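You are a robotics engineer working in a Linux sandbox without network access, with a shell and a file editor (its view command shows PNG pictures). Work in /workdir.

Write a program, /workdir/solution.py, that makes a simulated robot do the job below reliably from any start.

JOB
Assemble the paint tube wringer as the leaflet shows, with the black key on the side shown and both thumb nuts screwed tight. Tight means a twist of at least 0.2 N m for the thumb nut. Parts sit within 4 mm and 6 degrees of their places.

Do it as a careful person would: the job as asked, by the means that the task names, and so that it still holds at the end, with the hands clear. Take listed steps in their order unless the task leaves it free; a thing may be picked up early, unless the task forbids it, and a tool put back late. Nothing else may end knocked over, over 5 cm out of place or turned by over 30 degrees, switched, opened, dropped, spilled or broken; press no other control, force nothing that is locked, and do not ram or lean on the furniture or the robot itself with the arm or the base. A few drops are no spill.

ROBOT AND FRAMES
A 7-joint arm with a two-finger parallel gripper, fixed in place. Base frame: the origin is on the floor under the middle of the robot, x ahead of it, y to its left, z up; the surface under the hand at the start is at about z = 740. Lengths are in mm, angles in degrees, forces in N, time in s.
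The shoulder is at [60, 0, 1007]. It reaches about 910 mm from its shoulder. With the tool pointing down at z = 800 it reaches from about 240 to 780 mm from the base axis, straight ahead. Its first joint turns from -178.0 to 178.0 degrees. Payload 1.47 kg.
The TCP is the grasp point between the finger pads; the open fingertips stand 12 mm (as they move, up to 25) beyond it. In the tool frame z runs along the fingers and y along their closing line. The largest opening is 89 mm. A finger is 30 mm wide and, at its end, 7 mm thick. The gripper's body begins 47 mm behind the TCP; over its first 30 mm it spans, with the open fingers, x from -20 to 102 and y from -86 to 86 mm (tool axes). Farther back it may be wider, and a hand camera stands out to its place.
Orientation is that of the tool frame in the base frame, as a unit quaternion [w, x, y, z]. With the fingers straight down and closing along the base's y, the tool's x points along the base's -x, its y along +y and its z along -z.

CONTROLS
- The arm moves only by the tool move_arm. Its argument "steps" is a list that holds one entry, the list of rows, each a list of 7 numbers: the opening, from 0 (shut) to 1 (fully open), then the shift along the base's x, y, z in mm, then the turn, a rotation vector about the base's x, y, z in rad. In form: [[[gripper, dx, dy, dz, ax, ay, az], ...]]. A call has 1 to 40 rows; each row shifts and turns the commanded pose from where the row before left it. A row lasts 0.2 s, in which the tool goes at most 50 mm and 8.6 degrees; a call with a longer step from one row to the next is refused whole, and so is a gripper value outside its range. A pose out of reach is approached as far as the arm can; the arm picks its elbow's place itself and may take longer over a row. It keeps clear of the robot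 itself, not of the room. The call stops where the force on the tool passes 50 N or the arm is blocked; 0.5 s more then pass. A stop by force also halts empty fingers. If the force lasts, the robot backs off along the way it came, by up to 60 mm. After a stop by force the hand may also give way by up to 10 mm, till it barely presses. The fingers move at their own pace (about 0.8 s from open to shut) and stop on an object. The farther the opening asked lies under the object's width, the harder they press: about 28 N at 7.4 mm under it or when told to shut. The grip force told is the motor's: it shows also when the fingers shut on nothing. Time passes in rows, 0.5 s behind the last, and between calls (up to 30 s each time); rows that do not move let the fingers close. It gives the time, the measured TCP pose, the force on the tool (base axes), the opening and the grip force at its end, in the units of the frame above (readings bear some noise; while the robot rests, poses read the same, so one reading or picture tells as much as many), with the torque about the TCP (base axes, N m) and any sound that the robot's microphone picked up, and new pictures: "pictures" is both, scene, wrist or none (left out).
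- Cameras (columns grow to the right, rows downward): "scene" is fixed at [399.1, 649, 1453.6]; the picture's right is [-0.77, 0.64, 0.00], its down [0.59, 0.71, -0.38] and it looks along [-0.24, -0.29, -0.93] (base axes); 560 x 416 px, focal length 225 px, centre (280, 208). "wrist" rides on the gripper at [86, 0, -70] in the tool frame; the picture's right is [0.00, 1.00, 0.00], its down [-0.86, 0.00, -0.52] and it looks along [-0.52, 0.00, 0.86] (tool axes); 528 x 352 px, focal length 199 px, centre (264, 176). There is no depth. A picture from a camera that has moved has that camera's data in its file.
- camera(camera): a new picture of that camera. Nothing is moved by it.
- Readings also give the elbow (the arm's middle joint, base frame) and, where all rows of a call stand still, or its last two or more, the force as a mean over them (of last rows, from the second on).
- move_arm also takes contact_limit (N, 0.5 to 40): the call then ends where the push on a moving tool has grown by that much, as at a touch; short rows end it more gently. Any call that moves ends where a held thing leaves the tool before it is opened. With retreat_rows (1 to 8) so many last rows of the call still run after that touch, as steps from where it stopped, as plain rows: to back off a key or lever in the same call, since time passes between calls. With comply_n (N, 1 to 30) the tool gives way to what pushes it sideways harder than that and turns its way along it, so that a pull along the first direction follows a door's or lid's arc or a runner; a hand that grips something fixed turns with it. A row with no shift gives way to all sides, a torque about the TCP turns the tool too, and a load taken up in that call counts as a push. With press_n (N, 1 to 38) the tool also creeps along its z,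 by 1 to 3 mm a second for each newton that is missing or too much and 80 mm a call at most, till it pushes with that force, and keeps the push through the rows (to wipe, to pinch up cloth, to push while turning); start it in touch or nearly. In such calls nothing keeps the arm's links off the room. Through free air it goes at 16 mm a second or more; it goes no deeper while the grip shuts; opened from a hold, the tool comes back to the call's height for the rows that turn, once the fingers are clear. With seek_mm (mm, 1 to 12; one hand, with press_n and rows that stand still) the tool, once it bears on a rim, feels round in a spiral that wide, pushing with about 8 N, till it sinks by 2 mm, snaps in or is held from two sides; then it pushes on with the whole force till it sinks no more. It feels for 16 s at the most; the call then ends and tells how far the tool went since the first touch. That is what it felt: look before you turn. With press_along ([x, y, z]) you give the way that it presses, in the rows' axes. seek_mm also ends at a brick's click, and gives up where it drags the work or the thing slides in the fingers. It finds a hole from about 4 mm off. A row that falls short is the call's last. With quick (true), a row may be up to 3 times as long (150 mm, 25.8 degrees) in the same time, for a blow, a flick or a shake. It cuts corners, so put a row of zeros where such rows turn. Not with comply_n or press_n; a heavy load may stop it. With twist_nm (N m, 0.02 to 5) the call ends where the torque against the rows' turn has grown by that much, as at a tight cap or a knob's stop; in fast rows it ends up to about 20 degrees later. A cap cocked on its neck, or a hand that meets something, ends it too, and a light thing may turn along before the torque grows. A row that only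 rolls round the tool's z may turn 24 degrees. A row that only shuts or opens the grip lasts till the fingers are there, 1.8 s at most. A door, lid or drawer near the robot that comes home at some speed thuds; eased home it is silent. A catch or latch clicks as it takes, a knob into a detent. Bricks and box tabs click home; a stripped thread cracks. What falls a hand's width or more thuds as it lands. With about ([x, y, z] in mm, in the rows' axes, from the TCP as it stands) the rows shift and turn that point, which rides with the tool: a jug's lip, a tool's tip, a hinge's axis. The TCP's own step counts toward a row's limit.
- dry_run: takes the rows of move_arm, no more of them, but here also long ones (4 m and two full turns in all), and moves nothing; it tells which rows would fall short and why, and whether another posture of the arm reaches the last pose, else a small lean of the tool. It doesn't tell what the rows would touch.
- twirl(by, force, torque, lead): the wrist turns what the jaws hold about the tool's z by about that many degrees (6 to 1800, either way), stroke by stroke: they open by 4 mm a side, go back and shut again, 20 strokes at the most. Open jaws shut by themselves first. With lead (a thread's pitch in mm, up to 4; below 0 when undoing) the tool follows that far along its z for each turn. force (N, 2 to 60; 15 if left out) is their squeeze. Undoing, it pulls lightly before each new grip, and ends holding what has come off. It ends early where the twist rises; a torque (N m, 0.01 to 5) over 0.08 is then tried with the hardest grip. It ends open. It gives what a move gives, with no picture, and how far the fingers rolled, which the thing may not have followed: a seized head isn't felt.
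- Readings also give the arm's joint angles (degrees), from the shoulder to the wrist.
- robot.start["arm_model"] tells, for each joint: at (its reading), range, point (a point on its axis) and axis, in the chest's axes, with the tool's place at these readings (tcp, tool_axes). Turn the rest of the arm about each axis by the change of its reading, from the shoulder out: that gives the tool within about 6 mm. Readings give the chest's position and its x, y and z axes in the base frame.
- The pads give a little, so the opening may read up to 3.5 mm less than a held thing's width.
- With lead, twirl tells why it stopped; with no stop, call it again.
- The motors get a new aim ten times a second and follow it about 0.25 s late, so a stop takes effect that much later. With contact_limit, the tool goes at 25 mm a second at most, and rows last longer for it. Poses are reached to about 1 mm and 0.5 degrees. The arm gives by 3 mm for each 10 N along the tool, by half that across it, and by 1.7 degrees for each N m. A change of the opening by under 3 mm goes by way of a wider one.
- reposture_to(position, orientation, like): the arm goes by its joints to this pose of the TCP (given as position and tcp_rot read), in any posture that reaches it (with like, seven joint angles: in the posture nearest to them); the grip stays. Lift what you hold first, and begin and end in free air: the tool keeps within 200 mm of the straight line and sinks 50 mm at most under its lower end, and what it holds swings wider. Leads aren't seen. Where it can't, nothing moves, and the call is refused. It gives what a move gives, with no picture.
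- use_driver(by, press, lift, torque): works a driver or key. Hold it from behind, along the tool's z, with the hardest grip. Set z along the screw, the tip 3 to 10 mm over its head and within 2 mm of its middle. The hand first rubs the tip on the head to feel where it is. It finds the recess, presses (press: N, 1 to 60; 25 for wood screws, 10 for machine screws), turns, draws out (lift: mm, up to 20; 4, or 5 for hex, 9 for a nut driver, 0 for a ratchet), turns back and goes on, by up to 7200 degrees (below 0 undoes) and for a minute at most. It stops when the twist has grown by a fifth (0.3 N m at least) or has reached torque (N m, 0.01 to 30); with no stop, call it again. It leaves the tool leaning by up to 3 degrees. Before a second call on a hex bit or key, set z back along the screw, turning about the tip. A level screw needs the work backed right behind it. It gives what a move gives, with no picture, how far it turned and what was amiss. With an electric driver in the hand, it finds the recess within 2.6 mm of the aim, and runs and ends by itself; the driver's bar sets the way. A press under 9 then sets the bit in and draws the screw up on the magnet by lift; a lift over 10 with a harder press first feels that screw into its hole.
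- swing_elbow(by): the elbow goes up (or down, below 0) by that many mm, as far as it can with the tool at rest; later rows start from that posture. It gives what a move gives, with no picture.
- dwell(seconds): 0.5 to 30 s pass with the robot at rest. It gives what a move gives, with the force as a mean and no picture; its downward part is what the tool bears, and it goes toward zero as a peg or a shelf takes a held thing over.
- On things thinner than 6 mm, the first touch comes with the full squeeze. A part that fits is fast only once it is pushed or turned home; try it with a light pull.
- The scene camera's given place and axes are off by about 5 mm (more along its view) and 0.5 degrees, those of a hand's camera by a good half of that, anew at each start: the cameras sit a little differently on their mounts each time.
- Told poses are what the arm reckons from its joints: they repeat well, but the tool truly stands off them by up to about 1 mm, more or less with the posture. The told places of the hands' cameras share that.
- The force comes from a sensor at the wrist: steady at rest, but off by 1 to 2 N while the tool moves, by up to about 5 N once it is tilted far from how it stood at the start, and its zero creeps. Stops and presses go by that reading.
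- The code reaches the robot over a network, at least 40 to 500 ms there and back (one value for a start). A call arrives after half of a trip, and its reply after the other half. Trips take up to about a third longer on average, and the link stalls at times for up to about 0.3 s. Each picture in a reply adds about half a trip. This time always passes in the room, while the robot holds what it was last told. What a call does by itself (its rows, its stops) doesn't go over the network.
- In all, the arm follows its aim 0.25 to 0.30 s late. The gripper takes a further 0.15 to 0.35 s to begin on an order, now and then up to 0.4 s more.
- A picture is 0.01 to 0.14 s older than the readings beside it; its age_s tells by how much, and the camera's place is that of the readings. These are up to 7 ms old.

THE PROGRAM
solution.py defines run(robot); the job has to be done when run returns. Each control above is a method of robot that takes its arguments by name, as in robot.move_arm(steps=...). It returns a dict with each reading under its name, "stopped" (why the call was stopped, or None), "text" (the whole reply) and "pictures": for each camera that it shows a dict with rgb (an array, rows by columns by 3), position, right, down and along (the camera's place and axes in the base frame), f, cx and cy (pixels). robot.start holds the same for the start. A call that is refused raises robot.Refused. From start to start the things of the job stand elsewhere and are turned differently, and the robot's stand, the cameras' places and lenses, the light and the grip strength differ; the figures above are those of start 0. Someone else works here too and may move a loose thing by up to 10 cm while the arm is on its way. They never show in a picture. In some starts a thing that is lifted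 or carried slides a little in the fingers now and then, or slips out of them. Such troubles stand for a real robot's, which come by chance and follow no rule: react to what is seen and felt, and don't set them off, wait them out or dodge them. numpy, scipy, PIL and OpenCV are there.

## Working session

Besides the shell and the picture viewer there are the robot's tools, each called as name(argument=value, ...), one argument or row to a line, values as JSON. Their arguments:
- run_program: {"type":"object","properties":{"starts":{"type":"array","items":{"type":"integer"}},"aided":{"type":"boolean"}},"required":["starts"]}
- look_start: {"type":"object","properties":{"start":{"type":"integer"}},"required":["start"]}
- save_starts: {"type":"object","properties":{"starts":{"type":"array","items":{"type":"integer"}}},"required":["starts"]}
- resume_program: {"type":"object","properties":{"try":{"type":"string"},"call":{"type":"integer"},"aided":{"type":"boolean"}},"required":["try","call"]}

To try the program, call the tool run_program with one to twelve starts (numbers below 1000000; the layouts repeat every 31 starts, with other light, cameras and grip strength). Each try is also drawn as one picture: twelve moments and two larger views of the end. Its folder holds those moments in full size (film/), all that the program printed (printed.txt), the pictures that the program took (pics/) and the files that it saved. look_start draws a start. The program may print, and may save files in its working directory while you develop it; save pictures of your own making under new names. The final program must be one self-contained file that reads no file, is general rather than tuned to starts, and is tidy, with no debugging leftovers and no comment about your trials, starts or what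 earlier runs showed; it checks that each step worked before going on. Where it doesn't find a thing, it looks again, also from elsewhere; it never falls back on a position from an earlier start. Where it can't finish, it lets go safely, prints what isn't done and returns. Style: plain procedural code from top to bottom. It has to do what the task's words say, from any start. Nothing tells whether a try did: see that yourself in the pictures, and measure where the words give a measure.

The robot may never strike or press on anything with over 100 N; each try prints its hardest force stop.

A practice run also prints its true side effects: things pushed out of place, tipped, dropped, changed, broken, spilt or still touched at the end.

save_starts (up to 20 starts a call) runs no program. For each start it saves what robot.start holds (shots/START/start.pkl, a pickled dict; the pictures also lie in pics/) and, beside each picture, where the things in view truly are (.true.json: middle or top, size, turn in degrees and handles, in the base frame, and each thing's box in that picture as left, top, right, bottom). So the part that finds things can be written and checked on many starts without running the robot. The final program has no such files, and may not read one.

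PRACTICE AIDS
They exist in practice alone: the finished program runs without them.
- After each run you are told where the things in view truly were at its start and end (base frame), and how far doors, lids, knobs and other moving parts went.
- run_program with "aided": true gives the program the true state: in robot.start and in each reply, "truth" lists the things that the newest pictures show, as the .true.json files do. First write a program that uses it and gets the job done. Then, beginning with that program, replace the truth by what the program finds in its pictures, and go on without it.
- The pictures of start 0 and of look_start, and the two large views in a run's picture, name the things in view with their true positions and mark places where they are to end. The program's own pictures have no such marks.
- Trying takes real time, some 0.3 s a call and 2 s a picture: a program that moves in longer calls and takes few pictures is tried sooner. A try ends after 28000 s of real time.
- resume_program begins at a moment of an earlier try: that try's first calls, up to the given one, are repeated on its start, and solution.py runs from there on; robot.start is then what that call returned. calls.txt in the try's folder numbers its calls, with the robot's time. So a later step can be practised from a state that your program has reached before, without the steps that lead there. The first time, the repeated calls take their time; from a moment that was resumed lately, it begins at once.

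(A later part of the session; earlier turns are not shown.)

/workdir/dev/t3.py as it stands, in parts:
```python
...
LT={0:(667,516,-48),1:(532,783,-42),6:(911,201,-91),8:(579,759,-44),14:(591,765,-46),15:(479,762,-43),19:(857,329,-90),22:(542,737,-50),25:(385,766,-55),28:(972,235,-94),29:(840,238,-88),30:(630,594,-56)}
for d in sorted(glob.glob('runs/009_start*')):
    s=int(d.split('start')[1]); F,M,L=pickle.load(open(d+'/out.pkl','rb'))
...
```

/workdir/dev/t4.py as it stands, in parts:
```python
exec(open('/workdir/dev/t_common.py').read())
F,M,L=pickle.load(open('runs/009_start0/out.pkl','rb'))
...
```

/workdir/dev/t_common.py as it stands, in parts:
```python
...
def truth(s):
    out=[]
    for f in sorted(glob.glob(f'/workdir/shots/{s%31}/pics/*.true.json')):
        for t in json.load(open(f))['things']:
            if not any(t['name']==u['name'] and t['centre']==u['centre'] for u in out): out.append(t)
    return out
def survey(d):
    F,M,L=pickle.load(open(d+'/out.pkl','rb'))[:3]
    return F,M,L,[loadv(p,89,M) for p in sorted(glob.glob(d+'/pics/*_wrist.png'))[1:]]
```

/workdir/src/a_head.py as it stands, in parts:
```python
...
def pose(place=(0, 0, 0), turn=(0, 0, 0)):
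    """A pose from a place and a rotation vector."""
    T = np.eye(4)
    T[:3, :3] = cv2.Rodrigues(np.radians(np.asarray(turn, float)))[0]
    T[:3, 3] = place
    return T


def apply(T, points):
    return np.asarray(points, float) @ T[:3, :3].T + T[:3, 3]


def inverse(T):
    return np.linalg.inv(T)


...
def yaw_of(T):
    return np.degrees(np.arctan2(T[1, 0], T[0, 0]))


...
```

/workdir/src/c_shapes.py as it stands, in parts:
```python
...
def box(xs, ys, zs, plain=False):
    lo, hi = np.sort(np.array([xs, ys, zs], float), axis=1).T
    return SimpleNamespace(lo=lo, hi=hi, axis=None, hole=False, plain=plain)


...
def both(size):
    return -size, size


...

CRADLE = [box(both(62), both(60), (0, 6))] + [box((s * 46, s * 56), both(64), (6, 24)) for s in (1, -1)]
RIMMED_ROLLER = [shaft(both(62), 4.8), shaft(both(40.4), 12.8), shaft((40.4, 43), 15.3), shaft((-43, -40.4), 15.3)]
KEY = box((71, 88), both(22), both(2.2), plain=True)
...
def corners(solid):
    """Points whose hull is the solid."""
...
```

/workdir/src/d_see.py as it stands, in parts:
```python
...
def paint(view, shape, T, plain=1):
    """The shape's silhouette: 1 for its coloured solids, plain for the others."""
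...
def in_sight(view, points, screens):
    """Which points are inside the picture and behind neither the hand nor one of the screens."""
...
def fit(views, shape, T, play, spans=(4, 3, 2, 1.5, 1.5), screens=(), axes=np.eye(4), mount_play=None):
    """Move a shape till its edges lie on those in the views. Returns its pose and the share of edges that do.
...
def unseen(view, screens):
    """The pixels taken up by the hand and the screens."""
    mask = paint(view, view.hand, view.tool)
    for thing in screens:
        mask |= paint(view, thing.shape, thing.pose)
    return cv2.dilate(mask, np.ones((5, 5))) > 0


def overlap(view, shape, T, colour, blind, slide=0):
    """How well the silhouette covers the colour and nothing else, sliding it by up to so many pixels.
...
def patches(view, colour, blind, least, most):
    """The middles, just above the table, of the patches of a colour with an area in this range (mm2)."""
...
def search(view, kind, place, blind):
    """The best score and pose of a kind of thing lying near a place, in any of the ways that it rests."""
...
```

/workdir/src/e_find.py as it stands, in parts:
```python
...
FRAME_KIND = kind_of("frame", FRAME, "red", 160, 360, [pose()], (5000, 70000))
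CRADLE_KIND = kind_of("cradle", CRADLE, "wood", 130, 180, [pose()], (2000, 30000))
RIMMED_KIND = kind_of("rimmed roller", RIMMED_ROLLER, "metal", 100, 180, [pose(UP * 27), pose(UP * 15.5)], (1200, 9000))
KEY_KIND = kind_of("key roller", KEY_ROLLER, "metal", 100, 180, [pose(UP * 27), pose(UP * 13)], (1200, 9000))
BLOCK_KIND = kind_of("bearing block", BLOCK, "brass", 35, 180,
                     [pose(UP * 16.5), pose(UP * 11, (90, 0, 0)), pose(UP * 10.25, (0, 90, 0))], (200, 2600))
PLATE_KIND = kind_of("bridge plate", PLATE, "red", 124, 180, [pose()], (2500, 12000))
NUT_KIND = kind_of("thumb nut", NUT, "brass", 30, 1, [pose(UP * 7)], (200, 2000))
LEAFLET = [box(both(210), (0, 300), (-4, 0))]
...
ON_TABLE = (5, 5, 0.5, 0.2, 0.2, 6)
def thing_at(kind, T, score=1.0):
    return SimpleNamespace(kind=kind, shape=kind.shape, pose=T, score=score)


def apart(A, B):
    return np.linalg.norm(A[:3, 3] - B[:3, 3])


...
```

View /workdir/dev/a.png

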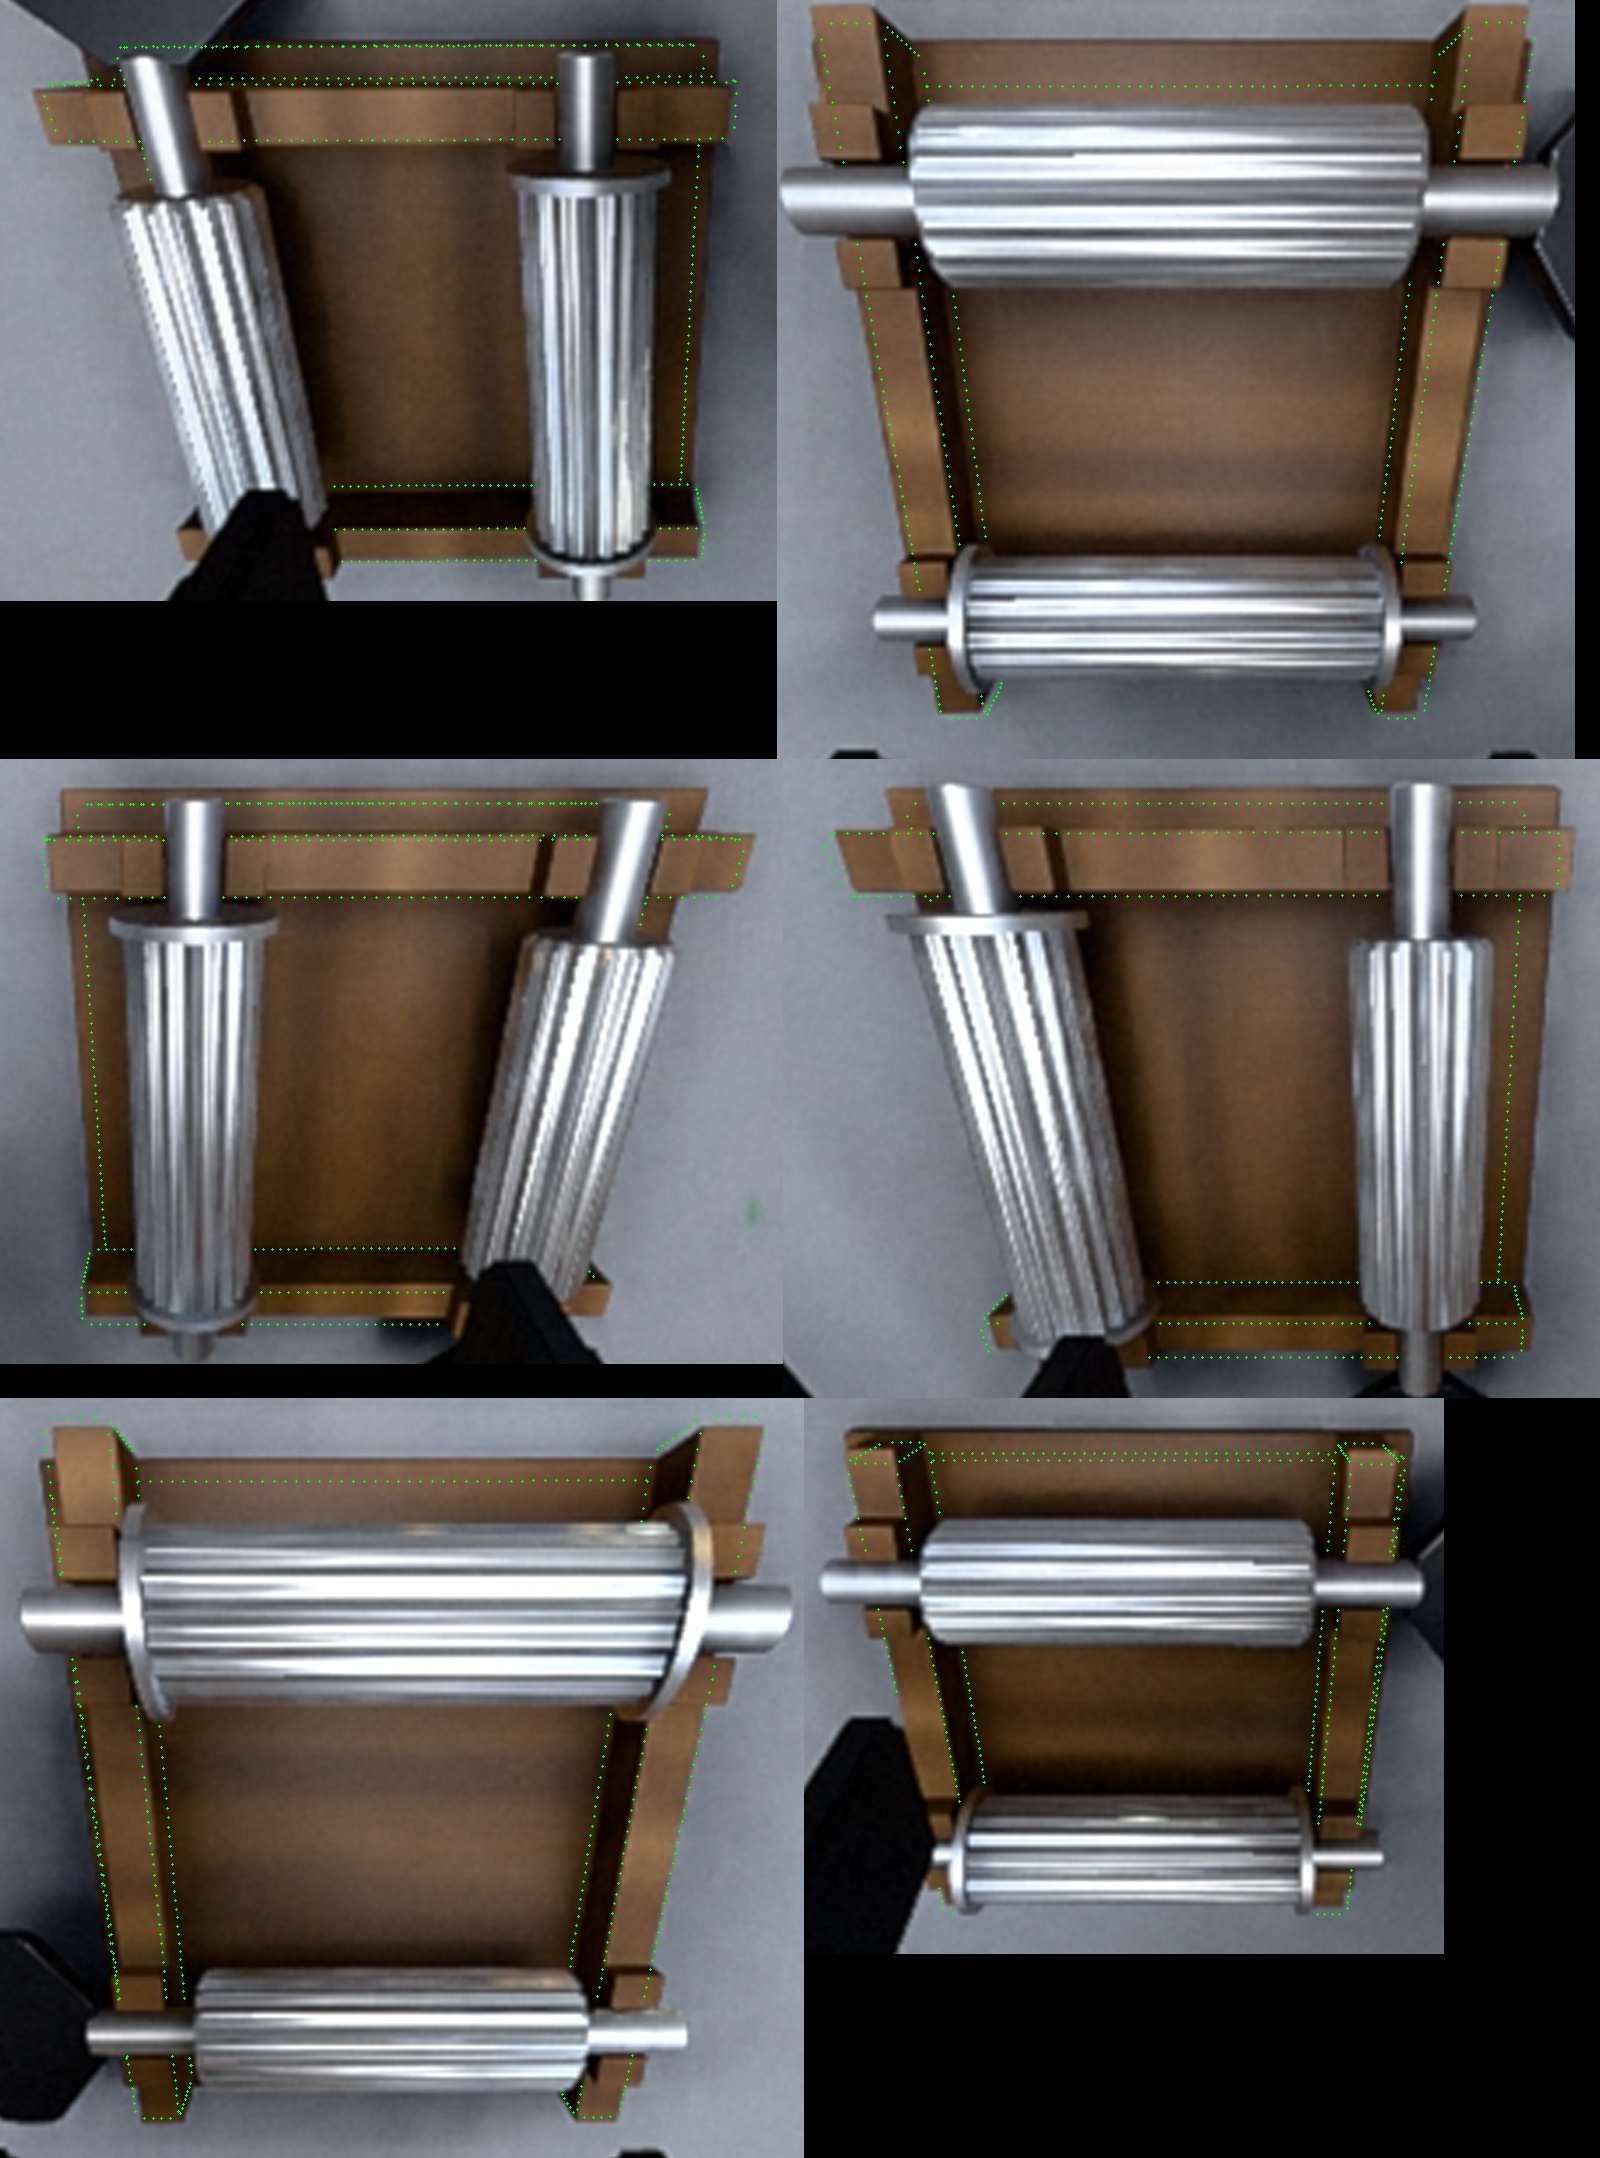

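```bash
cd /workdir && python3 - <<'E'
import re
s=open('src/c_shapes.py').read()
s=s.replace("CRADLE = [box(both(62), both(60), (0, 6))] + [box((s * 46, s * 56), both(64), (6, 24)) for s in (1, -1)]",
"CRADLE = [box(both(64), both(65), (0, 4))] + [box((s * 45, s * 55), both(65), (4, 22)) for s in (1, -1)]")
open('src/c_shapes.py','w').write(s)
E
cat > dev/t5.py <<'E'
exec(open('/workdir/dev/t_common.py').read())
def witnesses(views, shape, T, screens):
    points = apply(T, np.vstack([corners(solid) for solid in shape]))
    seeing = [view for view in views if in_sight(view, points, screens).mean() > 0.7]
    return sorted(seeing, key=lambda view: apart(view.camera, T))[:4]
def darkness(view,T):
    mask = paint(view,[KEY],T).astype(bool)&~view.blind
    return view.maps['black'][mask].mean() if mask.sum()>10 else np.nan
def sight(views, kinds, fixed):
    found=[]
    for view in views: view.blind=unseen(view,fixed)
    for kind in kinds:
        spots=[(np.linalg.norm(place-view.camera[:3,3]),place,view) for view in views for place in patches(view,kind.colour,view.blind,*kind.area)]
        tried=[]
        for _,place,view in sorted(spots,key=lambda e:e[0]):
            if sum(np.linalg.norm((place-p)[:2])<0.5*kind.size for p in tried)>=2: continue
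            tried.append(place)
            s0,T=search(view,kind,place,view.blind)
            if s0<0.3: continue
            opts=[T,T@pose(turn=(0,0,180))] if kind is KEY_KIND else [T]
            for T in opts:
                seeing=witnesses(views,kind.shape,T,fixed) or [view]
                T,share=fit(seeing,kind.shape,T,ON_TABLE,screens=fixed)
                cover=np.mean([overlap(v,kind.shape,T,kind.colour,v.blind)[0] for v in seeing])
                t=thing_at(kind,T,cover*share); t.info=(round(s0,2),round(cover,2),round(share,2),len(seeing),round(apart(seeing[0].camera,T)))
                if kind.colour=='metal': t.info+=(np.round([darkness(v,T) for v in seeing],2),)
                found.append(t)
    return found
for d in sorted(glob.glob('runs/009_start*')):
    s=int(d.split('start')[1])
    if len(sys.argv)>1 and str(s) not in sys.argv[1:]: continue
    F,M,L,vs=survey(d); th=truth(s)
    fixed=[thing_at(FRAME_KIND,F),SimpleNamespace(shape=LEAFLET,pose=L)]
    t0=time.time()
    found=sight(vs,[CRADLE_KIND,RIMMED_KIND,KEY_KIND,BLOCK_KIND,PLATE_KIND,NUT_KIND],fixed)
    print('== start',s,round(time.time()-t0,1))
    for t in found:
        c=apply(t.pose,(13,0,0) if t.kind is KEY_KIND else (0,0,0))
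        near=min(th,key=lambda u:np.hypot(*(np.array(u['centre'])-c)[:2]))
        e=np.hypot(*(np.array(near['centre'])-c)[:2])
        ok=t.kind.name in near['name'] and e<12
        if ok or t.score>0.15: print('  ','OK ' if ok else 'bad',t.kind.name.ljust(14),round(t.score,2),t.info,near['name'],round(e,1),'dyaw',round((yaw_of(t.pose)-near['yaw']+90)%180-90),'z',round(t.pose[2,3]-740),apply(inverse(F),c)[:2].round())
E
python3 dev/t5.py 0 1 6 8
```

```text
== start 0 8.4
   OK  cradle         0.35 (0.61, np.float64(0.56), np.float64(0.63), 4, 322) roller cradle 2.1 dyaw 0 z 0 [-239.  -90.]
   OK  cradle         0.35 (0.58, np.float64(0.56), np.float64(0.63), 4, 321) roller cradle 2.1 dyaw 0 z 0 [-239.  -90.]
   bad cradle         0.21 (0.37, np.float64(0.36), np.float64(0.57), 1, 408) rimmed roller 328.6 dyaw -74 z 0 [-565.  -38.]
   bad rimmed roller  0.28 (0.91, np.float64(0.53), np.float64(0.53), 4, 310, array([0., 0., 0., 0.])) key roller 36.8 dyaw 0 z 15 [-249.  -44.]
   OK  rimmed roller  0.29 (0.87, np.float64(0.55), np.float64(0.54), 4, 306, array([0.  , 0.03,  nan, 0.  ])) rimmed roller 5.7 dyaw -1 z 15 [-244. -126.]
   bad rimmed roller  0.27 (0.78, np.float64(0.63), np.float64(0.44), 4, 295, array([nan,  0., nan,  0.])) key roller 17.9 dyaw 0 z 15 [-231.  -50.]
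   bad rimmed roller  0.23 (0.85, np.float64(0.52), np.float64(0.45), 4, 298, array([0., 0., 0., 0.])) rimmed roller 27.4 dyaw 0 z 15 [-276. -129.]
   bad rimmed roller  0.27 (0.76, np.float64(0.76), np.float64(0.36), 1, 411, array([nan])) thumb nut 205.7 dyaw -56 z 15 [243. 231.]
   bad rimmed roller  0.22 (0.57, np.float64(0.56), np.float64(0.39), 1, 414, array([0.66])) rimmed roller 426.9 dyaw -77 z 15 [-672.  -70.]
   bad rimmed roller  0.2 (0.58, np.float64(0.57), np.float64(0.35), 1, 518, array([nan])) roller cradle 495.2 dyaw 18 z 27 [-702.   83.]
   bad rimmed roller  0.15 (0.67, np.float64(0.46), np.float64(0.34), 2, 522, array([0.49, 0.94])) leaflet 210.0 dyaw 84 z 27 [-178.  304.]
   bad key roller     0.17 (0.93, np.float64(0.49), np.float64(0.36), 4, 313, array([0., 0., 0., 0.])) key roller 44.1 dyaw 0 z 13 [-256.  -42.]
   bad key roller     0.23 (0.93, np.float64(0.51), np.float64(0.46), 4, 313, array([0.19, 0.46, 0.86, 0.66])) key roller 20.3 dyaw -1 z 13 [-233.  -49.]
   bad key roller     0.44 (0.87, np.float64(0.79), np.float64(0.56), 4, 293, array([0., 0., 0., 0.])) rimmed roller 13.9 dyaw 0 z 27 [-262. -123.]
   bad key roller     0.45 (0.87, np.float64(0.76), np.float64(0.59), 3, 293, array([0.  , 0.06, 0.03])) rimmed roller 13.4 dyaw 0 z 27 [-236. -130.]
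   bad key roller     0.26 (0.83, np.float64(0.61), np.float64(0.42), 4, 293, array([0., 0., 0., 0.])) key roller 25.7 dyaw 0 z 13 [-238.  -48.]
   OK  key roller     0.28 (0.83, np.float64(0.61), np.float64(0.47), 4, 292, array([0.52, 0.87, 0.97, 0.78])) key roller 4.9 dyaw 0 z 13 [-211.  -55.]
   bad key roller     0.35 (0.87, np.float64(0.77), np.float64(0.46), 4, 291, array([0., 0., 0., 0.])) rimmed roller 22.5 dyaw 0 z 27 [-270. -120.]
   bad key roller     0.42 (0.87, np.float64(0.77), np.float64(0.55), 4, 291, array([0.  , 0.04, 0.  , 0.02])) rimmed roller 3.5 dyaw 0 z 27 [-246. -127.]
   bad key roller     0.35 (0.79, np.float64(0.78), np.float64(0.45), 1, 415, array([nan])) thumb nut 217.2 dyaw -56 z 13 [246. 246.]
   bad key roller     0.18 (0.79, np.float64(0.78), np.float64(0.23), 1, 419, array([0.])) thumb nut 202.6 dyaw -57 z 13 [242. 226.]
   bad key roller     0.21 (0.58, np.float64(0.55), np.float64(0.39), 1, 394, array([0.72])) rimmed roller 419.1 dyaw -74 z 27 [-664.  -71.]
   bad key roller     0.21 (0.58, np.float64(0.54), np.float64(0.38), 1, 394, array([0.])) rimmed roller 416.0 dyaw -76 z 27 [-664.  -98.]
   bad key roller     0.27 (0.6, np.float64(0.57), np.float64(0.46), 1, 524, array([nan])) roller cradle 522.8 dyaw 29 z 27 [-734.   76.]
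   bad key roller     0.18 (0.6, np.float64(0.57), np.float64(0.32), 1, 523, array([0.])) roller cradle 500.3 dyaw 31 z 27 [-708.   82.]
   bad key roller     0.16 (0.62, np.float64(0.5), np.float64(0.31), 2, 526, array([0.54, 0.95])) leaflet 214.9 dyaw 88 z 27 [-180.  324.]
   OK  bearing block  0.78 (0.94, np.float64(0.9), np.float64(0.86), 4, 239) bearing block 1.5 dyaw -1 z 16 [ 1. 83.]
   OK  bearing block  0.78 (0.92, np.float64(0.9), np.float64(0.87), 4, 239) bearing block 1.5 dyaw -1 z 16 [ 1. 83.]
   bad bearing block  0.15 (0.76, np.float64(0.58), np.float64(0.26), 4, 267) thumb nut 3.1 dyaw 81 z 16 [ 72. 115.]
   bad bearing block  0.18 (0.73, np.float64(0.62), np.float64(0.3), 4, 278) thumb nut 4.3 dyaw 17 z 17 [ 129. -172.]
   OK  bearing block  0.68 (0.92, np.float64(0.82), np.float64(0.83), 4, 326) bearing block 1.8 dyaw -1 z 16 [266. -93.]
   bad bearing block  0.33 (0.69, np.float64(0.55), np.float64(0.6), 2, 386) rimmed roller 353.4 dyaw 54 z 10 [-599.  -77.]
   OK  bearing block  0.25 (0.84, np.float64(0.7), np.float64(0.36), 4, 337) bearing block 9.9 dyaw 82 z 10 [276. -99.]
   bad bearing block  0.18 (0.62, np.float64(0.49), np.float64(0.36), 4, 340) bearing block 20.3 dyaw 68 z 11 [287. -94.]
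   OK  bridge plate   0.84 (0.99, np.float64(0.89), np.float64(0.93), 4, 313) bridge plate 1.7 dyaw 0 z 0 [186. -50.]
   OK  bridge plate   0.83 (0.97, np.float64(0.89), np.float64(0.93), 4, 313) bridge plate 1.7 dyaw 0 z 0 [186. -50.]
   bad thumb nut      0.29 (0.77, np.float64(0.67), np.float64(0.43), 4, 248) bearing block 0.9 dyaw -59 z 7 [ 1. 81.]
   bad thumb nut      0.33 (0.7, np.float64(0.65), np.float64(0.5), 4, 247) bearing block 1.8 dyaw -59 z 7 [ 2. 81.]
   OK  thumb nut      0.76 (0.92, np.float64(0.87), np.float64(0.87), 4, 275) thumb nut 2.1 dyaw -88 z 7 [ 71. 120.]
   OK  thumb nut      0.76 (0.92, np.float64(0.87), np.float64(0.88), 4, 275) thumb nut 2.1 dyaw -88 z 7 [ 71. 120.]
   OK  thumb nut      0.72 (0.91, np.float64(0.86), np.float64(0.84), 4, 288) thumb nut 1.6 dyaw 71 z 7 [ 129. -175.]
   OK  thumb nut      0.72 (0.9, np.float64(0.86), np.float64(0.85), 4, 288) thumb nut 1.6 dyaw 71 z 7 [ 129. -175.]
   bad thumb nut      0.24 (0.69, np.float64(0.67), np.float64(0.36), 4, 336) bearing block 2.9 dyaw 34 z 7 [269. -93.]
   bad thumb nut      0.24 (0.71, np.float64(0.67), np.float64(0.35), 4, 336) bearing block 3.5 dyaw 34 z 7 [270. -93.]
   bad thumb nut      0.18 (0.45, np.float64(0.39), np.float64(0.47), 2, 476) bearing block 225.2 dyaw 34 z 7 [ 436. -243.]
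== start 1 7.4
   bad cradle         0.37 (0.59, np.float64(0.58), np.float64(0.64), 4, 321) rimmed roller 39.0 dyaw 0 z 0 [-182.   89.]
   bad cradle         0.36 (0.58, np.float64(0.58), np.float64(0.62), 3, 341) rimmed roller 39.3 dyaw 0 z 0 [-182.   89.]
   bad rimmed roller  0.38 (0.85, np.float64(0.71), np.float64(0.53), 4, 317, array([0., 0., 0., 0.])) rimmed roller 20.7 dyaw -1 z 15 [-201.   53.]
   OK  rimmed roller  0.62 (0.87, np.float64(0.77), np.float64(0.81), 4, 295, array([0., 0., 0., 0.])) rimmed roller 0.7 dyaw -1 z 27 [-181.   51.]
   bad rimmed roller  0.24 (0.84, np.float64(0.62), np.float64(0.39), 2, 373, array([0., 0.])) key roller 43.7 dyaw -2 z 16 [-214.  136.]
   bad rimmed roller  0.33 (0.76, np.float64(0.72), np.float64(0.46), 3, 316, array([0., 0., 0.])) key roller 15.4 dyaw 0 z 27 [-185.  133.]
   bad rimmed roller  0.29 (0.83, np.float64(0.62), np.float64(0.47), 1, 373, array([0.04])) key roller 25.7 dyaw 8 z 15 [-167.  153.]
   bad key roller     0.38 (0.86, np.float64(0.81), np.float64(0.47), 4, 303, array([0., 0., 0., 0.])) rimmed roller 25.0 dyaw -1 z 27 [-205.   50.]
   bad key roller     0.45 (0.86, np.float64(0.8), np.float64(0.55), 4, 302, array([0.07, 0.02, 0.04, 0.03])) rimmed roller 2.6 dyaw -1 z 27 [-178.   51.]
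   bad key roller     0.44 (0.85, np.float64(0.78), np.float64(0.57), 4, 295, array([0., 0., 0., 0.])) rimmed roller 13.1 dyaw 0 z 27 [-193.   50.]
   bad key roller     0.46 (0.85, np.float64(0.78), np.float64(0.58), 4, 295, array([0.05, 0.  , 0.02, 0.09])) rimmed roller 12.8 dyaw -1 z 27 [-168.   51.]
   bad key roller     0.31 (0.85, np.float64(0.64), np.float64(0.48), 2, 351, array([0., 0.])) key roller 35.4 dyaw 0 z 27 [-207.  125.]
   OK  key roller     0.37 (0.85, np.float64(0.64), np.float64(0.58), 2, 351, array([0.81, 0.8 ])) key roller 9.0 dyaw 0 z 27 [-180.  126.]
   bad key roller     0.21 (0.77, np.float64(0.7), np.float64(0.3), 2, 356, array([0., 0.])) key roller 31.7 dyaw 0 z 27 [-202.  135.]
   OK  key roller     0.37 (0.77, np.float64(0.78), np.float64(0.47), 2, 353, array([0.97, 0.94])) key roller 6.2 dyaw -2 z 27 [-175.  132.]
   bad key roller     0.36 (0.84, np.float64(0.6), np.float64(0.59), 1, 372, array([0.07])) key roller 24.8 dyaw 17 z 13 [-172.  152.]
   bad key roller     0.34 (0.84, np.float64(0.61), np.float64(0.55), 1, 373, array([0.])) key roller 39.0 dyaw 17 z 13 [-149.  160.]
   bad key roller     0.16 (0.63, np.float64(0.41), np.float64(0.39), 3, 305, array([ 0.,  0., nan])) key roller 68.5 dyaw 49 z 27 [-110.   97.]
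   bad bearing block  0.29 (0.79, np.float64(0.64), np.float64(0.44), 4, 238) thumb nut 4.8 dyaw 53 z 10 [ 96. -46.]
   OK  bearing block  0.79 (0.91, np.float64(0.9), np.float64(0.88), 4, 235) bearing block 0.6 dyaw -1 z 16 [-11.  77.]
   bad bearing block  0.22 (0.92, np.float64(0.57), np.float64(0.38), 4, 238) thumb nut 5.6 dyaw 48 z 10 [103. -49.]
   OK  bearing block  0.8 (0.94, np.float64(0.9), np.float64(0.88), 4, 235) bearing block 0.6 dyaw -1 z 16 [-11.  77.]
   OK  bearing block  0.8 (0.92, np.float64(0.92), np.float64(0.87), 4, 254) bearing block 0.8 dyaw 0 z 16 [  44. -138.]
   bad bearing block  0.17 (0.74, np.float64(0.62), np.float64(0.27), 4, 258) thumb nut 1.5 dyaw -82 z 17 [ 104. -131.]
   OK  bearing block  0.8 (0.92, np.float64(0.92), np.float64(0.88), 4, 254) bearing block 0.8 dyaw 0 z 16 [  44. -138.]
   bad bearing block  0.15 (0.71, np.float64(0.59), np.float64(0.26), 4, 259) thumb nut 3.6 dyaw 4 z 16 [ 102. -132.]
   OK  bridge plate   0.84 (0.97, np.float64(0.96), np.float64(0.87), 4, 369) bridge plate 0.6 dyaw 0 z 0 [224.  77.]
   OK  bridge plate   0.84 (0.97, np.float64(0.96), np.float64(0.87), 4, 369) bridge plate 0.6 dyaw 0 z 0 [224.  77.]
   OK  thumb nut      0.76 (0.85, np.float64(0.88), np.float64(0.87), 4, 241) thumb nut 1.3 dyaw -63 z 7 [100. -45.]
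   bad thumb nut      0.23 (0.68, np.float64(0.63), np.float64(0.36), 4, 244) bearing block 3.4 dyaw 2 z 7 [-8. 77.]
   OK  thumb nut      0.76 (0.91, np.float64(0.88), np.float64(0.87), 4, 241) thumb nut 1.3 dyaw -63 z 7 [100. -45.]
   bad thumb nut      0.32 (0.76, np.float64(0.68), np.float64(0.47), 4, 244) bearing block 2.1 dyaw 2 z 7 [-9. 79.]
   bad thumb nut      0.25 (0.78, np.float64(0.66), np.float64(0.38), 4, 264) bearing block 5.0 dyaw -35 z 7 [  48. -140.]
   OK  thumb nut      0.68 (0.92, np.float64(0.86), np.float64(0.79), 4, 267) thumb nut 1.2 dyaw -25 z 7 [ 104. -131.]
   bad thumb nut      0.24 (0.74, np.float64(0.66), np.float64(0.36), 4, 262) bearing block 1.9 dyaw -35 z 7 [  43. -140.]
   OK  thumb nut      0.68 (0.91, np.float64(0.86), np.float64(0.79), 4, 267) thumb nut 1.2 dyaw -25 z 7 [ 104. -131.]
   bad thumb nut      0.22 (0.51, np.float64(0.51), np.float64(0.44), 1, 438) thumb nut 353.1 dyaw -25 z 7 [ 438. -247.]
== start 6 9.4
   OK  cradle         0.4 (0.64, np.float64(0.6), np.float64(0.66), 4, 355) roller cradle 0.6 dyaw -1 z 0 [-231.  -13.]
   bad cradle         0.2 (0.76, np.float64(0.42), np.float64(0.47), 4, 377) rimmed roller 1.5 dyaw -1 z 0 [-255.  -45.]
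   OK  cradle         0.4 (0.64, np.float64(0.6), np.float64(0.66), 4, 355) roller cradle 0.6 dyaw -1 z 0 [-231.  -13.]
   bad cradle         0.2 (0.82, np.float64(0.6), np.float64(0.33), 4, 377) bearing block 177.8 dyaw 8 z 0 [ 151. -313.]
   bad rimmed roller  0.38 (0.94, np.float64(0.67), np.float64(0.56), 4, 300, array([0., 0., 0., 0.])) key roller 20.3 dyaw 0 z 27 [-214.   22.]
   bad rimmed roller  0.26 (0.81, np.float64(0.5), np.float64(0.52), 4, 319, array([0., 0., 0., 0.])) key roller 34.6 dyaw 0 z 15 [-224.   32.]
   bad rimmed roller  0.19 (0.88, np.float64(0.38), np.float64(0.51), 4, 376, array([0., 0., 0., 0.])) rimmed roller 15.6 dyaw 0 z 15 [-266.  -55.]
   bad rimmed roller  0.31 (0.8, np.float64(0.6), np.float64(0.51), 4, 384, array([0., 0., 0., 0.])) rimmed roller 26.3 dyaw 0 z 16 [-280.  -39.]
   bad key roller     0.37 (0.94, np.float64(0.71), np.float64(0.51), 4, 296, array([0., 0., 0., 0.])) key roller 26.3 dyaw 0 z 27 [-219.   25.]
   OK  key roller     0.51 (0.94, np.float64(0.72), np.float64(0.7), 4, 296, array([0.17, 0.92, 0.86, 0.88])) key roller 0.6 dyaw 0 z 27 [-199.   10.]
   bad key roller     0.21 (0.86, np.float64(0.48), np.float64(0.43), 4, 319, array([0., 0., 0., 0.])) key roller 45.1 dyaw -1 z 13 [-234.   37.]
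   bad key roller     0.24 (0.86, np.float64(0.48), np.float64(0.5), 4, 319, array([0.06, 0.59, 0.96, 0.4 ])) key roller 19.6 dyaw -1 z 13 [-213.   22.]
   bad key roller     0.2 (0.55, np.float64(0.53), np.float64(0.38), 1, 312, array([0.])) bearing block 640.8 dyaw -61 z 13 [-239. -727.]
   bad key roller     0.15 (0.89, np.float64(0.35), np.float64(0.44), 4, 377, array([0., 0., 0., 0.])) rimmed roller 26.5 dyaw -1 z 13 [-280.  -49.]
   bad key roller     0.15 (0.89, np.float64(0.34), np.float64(0.45), 4, 376, array([0.  , 0.01, 0.02, 0.  ])) rimmed roller 21.6 dyaw -1 z 13 [-258.  -66.]
   bad key roller     0.4 (0.81, np.float64(0.76), np.float64(0.52), 4, 363, array([0., 0., 0., 0.])) rimmed roller 18.7 dyaw 0 z 27 [-269.  -33.]
   bad key roller     0.47 (0.81, np.float64(0.74), np.float64(0.63), 4, 366, array([0.06, 0.01, 0.02, 0.05])) rimmed roller 4.0 dyaw 0 z 27 [-250.  -47.]
   bad bearing block  0.18 (0.73, np.float64(0.57), np.float64(0.32), 4, 232) thumb nut 4.5 dyaw -60 z 17 [-49.  52.]
   bad bearing block  0.21 (0.47, np.float64(0.57), np.float64(0.36), 4, 232) thumb nut 2.2 dyaw -35 z 17 [-47.  51.]
   OK  bearing block  0.74 (0.95, np.float64(0.87), np.float64(0.85), 4, 290) bearing block 0.7 dyaw 0 z 16 [ 156. -112.]
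   bad bearing block  0.21 (0.75, np.float64(0.62), np.float64(0.34), 4, 255) thumb nut 1.0 dyaw 82 z 17 [66. 84.]
   bad bearing block  0.16 (0.75, np.float64(0.57), np.float64(0.28), 4, 256) thumb nut 4.6 dyaw -64 z 17 [61. 84.]
   OK  bearing block  0.85 (0.95, np.float64(0.93), np.float64(0.91), 4, 263) bearing block 0.6 dyaw 0 z 16 [  60. -161.]
   OK  bearing block  0.85 (0.94, np.float64(0.93), np.float64(0.91), 4, 263) bearing block 0.6 dyaw 0 z 16 [  60. -161.]
   OK  bearing block  0.75 (0.67, np.float64(0.87), np.float64(0.86), 4, 290) bearing block 0.7 dyaw 0 z 16 [ 156. -112.]
   bad bearing block  0.21 (0.62, np.float64(0.46), np.float64(0.46), 4, 579) rimmed roller 343.9 dyaw 66 z 10 [-597.  -75.]
   OK  bridge plate   0.88 (0.97, np.float64(0.96), np.float64(0.92), 4, 334) bridge plate 0.6 dyaw 0 z 0 [254. -12.]
   OK  bridge plate   0.88 (0.97, np.float64(0.96), np.float64(0.92), 4, 334) bridge plate 0.6 dyaw 0 z 0 [254. -12.]
   OK  thumb nut      0.57 (0.88, np.float64(0.87), np.float64(0.66), 4, 241) thumb nut 2.6 dyaw 48 z 7 [-46.  51.]
   OK  thumb nut      0.57 (0.47, np.float64(0.87), np.float64(0.65), 4, 241) thumb nut 2.6 dyaw 48 z 7 [-46.  51.]
   bad thumb nut      0.27 (0.86, np.float64(0.63), np.float64(0.43), 4, 299) bearing block 1.2 dyaw -25 z 7 [ 156. -113.]
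   OK  thumb nut      0.76 (0.93, np.float64(0.87), np.float64(0.88), 4, 264) thumb nut 0.7 dyaw -47 z 7 [66. 85.]
   OK  thumb nut      0.76 (0.91, np.float64(0.87), np.float64(0.88), 4, 264) thumb nut 0.7 dyaw -47 z 7 [66. 85.]
   bad thumb nut      0.28 (0.76, np.float64(0.67), np.float64(0.42), 4, 272) bearing block 1.8 dyaw -83 z 7 [  61. -162.]
   bad thumb nut      0.24 (0.78, np.float64(0.62), np.float64(0.39), 4, 272) bearing block 7.2 dyaw -83 z 7 [  57. -167.]
   bad thumb nut      0.26 (0.61, np.float64(0.63), np.float64(0.41), 4, 299) bearing block 1.1 dyaw -25 z 7 [ 156. -113.]
   bad thumb nut      0.27 (0.53, np.float64(0.52), np.float64(0.52), 1, 445) bridge plate 296.1 dyaw -78 z 7 [ 438. -245.]
== start 8 8.4
   bad cradle         0.18 (0.72, np.float64(0.5), np.float64(0.36), 4, 334) rimmed roller 10.9 dyaw 0 z 0 [-192.  -85.]
   OK  cradle         0.23 (0.56, np.float64(0.56), np.float64(0.41), 4, 294) roller cradle 1.6 dyaw 89 z 0 [-202.  -58.]
   OK  cradle         0.25 (0.58, np.float64(0.56), np.float64(0.45), 4, 325) roller cradle 0.5 dyaw -90 z 0 [-201.  -59.]
   bad rimmed roller  0.19 (0.82, np.float64(0.52), np.float64(0.37), 4, 303, array([nan,  0.,  0.,  0.])) key roller 22.0 dyaw -2 z 15 [-222.  -13.]
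   bad rimmed roller  0.22 (0.74, np.float64(0.49), np.float64(0.44), 4, 298, array([nan,  0.,  0.,  0.])) key roller 21.9 dyaw 3 z 15 [-220.  -28.]
   OK  rimmed roller  0.21 (0.84, np.float64(0.52), np.float64(0.4), 4, 318, array([0.  , 0.  , 0.01, 0.  ])) rimmed roller 6.3 dyaw 3 z 16 [-194.  -92.]
   bad rimmed roller  0.15 (0.64, np.float64(0.46), np.float64(0.33), 3, 388, array([ 0.,  0., nan])) thumb nut 136.3 dyaw -79 z 16 [-150.  197.]
   bad rimmed roller  0.19 (0.63, np.float64(0.59), np.float64(0.33), 3, 405, array([0., 0., 0.])) thumb nut 169.4 dyaw -78 z 16 [-185.  196.]
   bad key roller     0.16 (0.85, np.float64(0.53), np.float64(0.31), 4, 309, array([0., 0., 0., 0.])) key roller 36.7 dyaw -1 z 13 [-237.  -19.]
   bad key roller     0.19 (0.85, np.float64(0.55), np.float64(0.35), 4, 307, array([0.12, 0.7 , 0.78, 0.86])) key roller 15.0 dyaw -1 z 13 [-214.  -12.]
   bad key roller     0.17 (0.83, np.float64(0.46), np.float64(0.37), 4, 314, array([0.92, 0.51, 0.93, 0.84])) key roller 13.3 dyaw 0 z 13 [-212.  -25.]
   bad key roller     0.17 (0.84, np.float64(0.46), np.float64(0.36), 4, 322, array([0.  , 0.06, 0.07, 0.06])) rimmed roller 10.5 dyaw 1 z 13 [-189.  -85.]
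   bad key roller     0.17 (0.66, np.float64(0.56), np.float64(0.3), 2, 393, array([0., 0.])) thumb nut 153.7 dyaw -79 z 13 [-167.  200.]
   bad key roller     0.17 (0.66, np.float64(0.47), np.float64(0.37), 3, 394, array([0., 0., 0.])) thumb nut 130.0 dyaw -78 z 13 [-142.  200.]
   bad key roller     0.2 (0.68, np.float64(0.61), np.float64(0.33), 3, 403, array([0., 0., 0.])) thumb nut 172.3 dyaw -78 z 13 [-187.  199.]
   bad key roller     0.23 (0.68, np.float64(0.6), np.float64(0.38), 2, 403, array([0., 0.])) thumb nut 148.9 dyaw -79 z 13 [-162.  199.]
   bad key roller     0.17 (0.68, np.float64(0.64), np.float64(0.26), 1, 487, array([0.])) bearing block 360.3 dyaw 67 z 13 [590. 105.]
   bad bearing block  0.19 (0.89, np.float64(0.56), np.float64(0.34), 4, 296) thumb nut 4.0 dyaw 23 z 10 [-23. 155.]
   OK  bearing block  0.69 (0.97, np.float64(0.91), np.float64(0.76), 4, 285) bearing block 0.4 dyaw 0 z 16 [ 153. -171.]
   OK  bearing block  0.7 (0.9, np.float64(0.91), np.float64(0.77), 4, 285) bearing block 0.4 dyaw 0 z 16 [ 153. -171.]
   OK  bearing block  0.6 (0.92, np.float64(0.82), np.float64(0.73), 4, 374) bearing block 1.3 dyaw 0 z 16 [256. -33.]
   OK  bearing block  0.64 (0.88, np.float64(0.82), np.float64(0.78), 4, 374) bearing block 1.3 dyaw -4 z 16 [256. -34.]
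   bad bearing block  0.2 (0.81, np.float64(0.48), np.float64(0.41), 1, 677) roller cradle 399.2 dyaw -78 z 10 [-600.  -77.]
   OK  bridge plate   0.66 (0.98, np.float64(0.91), np.float64(0.73), 4, 304) bridge plate 1.2 dyaw 0 z 0 [156.  69.]
   OK  bridge plate   0.66 (0.98, np.float64(0.91), np.float64(0.72), 4, 304) bridge plate 1.2 dyaw 0 z 0 [156.  69.]
   OK  thumb nut      0.72 (0.94, np.float64(0.86), np.float64(0.84), 4, 255) thumb nut 0.8 dyaw -34 z 7 [-22. 152.]
   OK  thumb nut      0.69 (0.93, np.float64(0.86), np.float64(0.8), 4, 275) thumb nut 0.1 dyaw -84 z 7 [  32. -199.]
   bad thumb nut      0.25 (0.85, np.float64(0.7), np.float64(0.36), 4, 294) bearing block 1.9 dyaw 89 z 7 [ 153. -173.]
   OK  thumb nut      0.71 (0.91, np.float64(0.86), np.float64(0.82), 4, 255) thumb nut 0.9 dyaw -34 z 7 [-22. 152.]
   OK  thumb nut      0.69 (0.89, np.float64(0.86), np.float64(0.8), 4, 275) thumb nut 0.1 dyaw -84 z 7 [  32. -199.]
   bad thumb nut      0.25 (0.72, np.float64(0.7), np.float64(0.36), 4, 294) bearing block 2.0 dyaw 89 z 7 [ 154. -172.]
   bad thumb nut      0.27 (0.7, np.float64(0.65), np.float64(0.41), 4, 385) bearing block 3.6 dyaw 23 z 7 [261. -33.]
   bad thumb nut      0.27 (0.69, np.float64(0.65), np.float64(0.41), 4, 385) bearing block 3.7 dyaw 23 z 7 [261. -33.]
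   bad thumb nut      0.25 (0.67, np.float64(0.53), np.float64(0.46), 2, 517) roller cradle 393.4 dyaw 27 z 7 [-594.  -70.]
```

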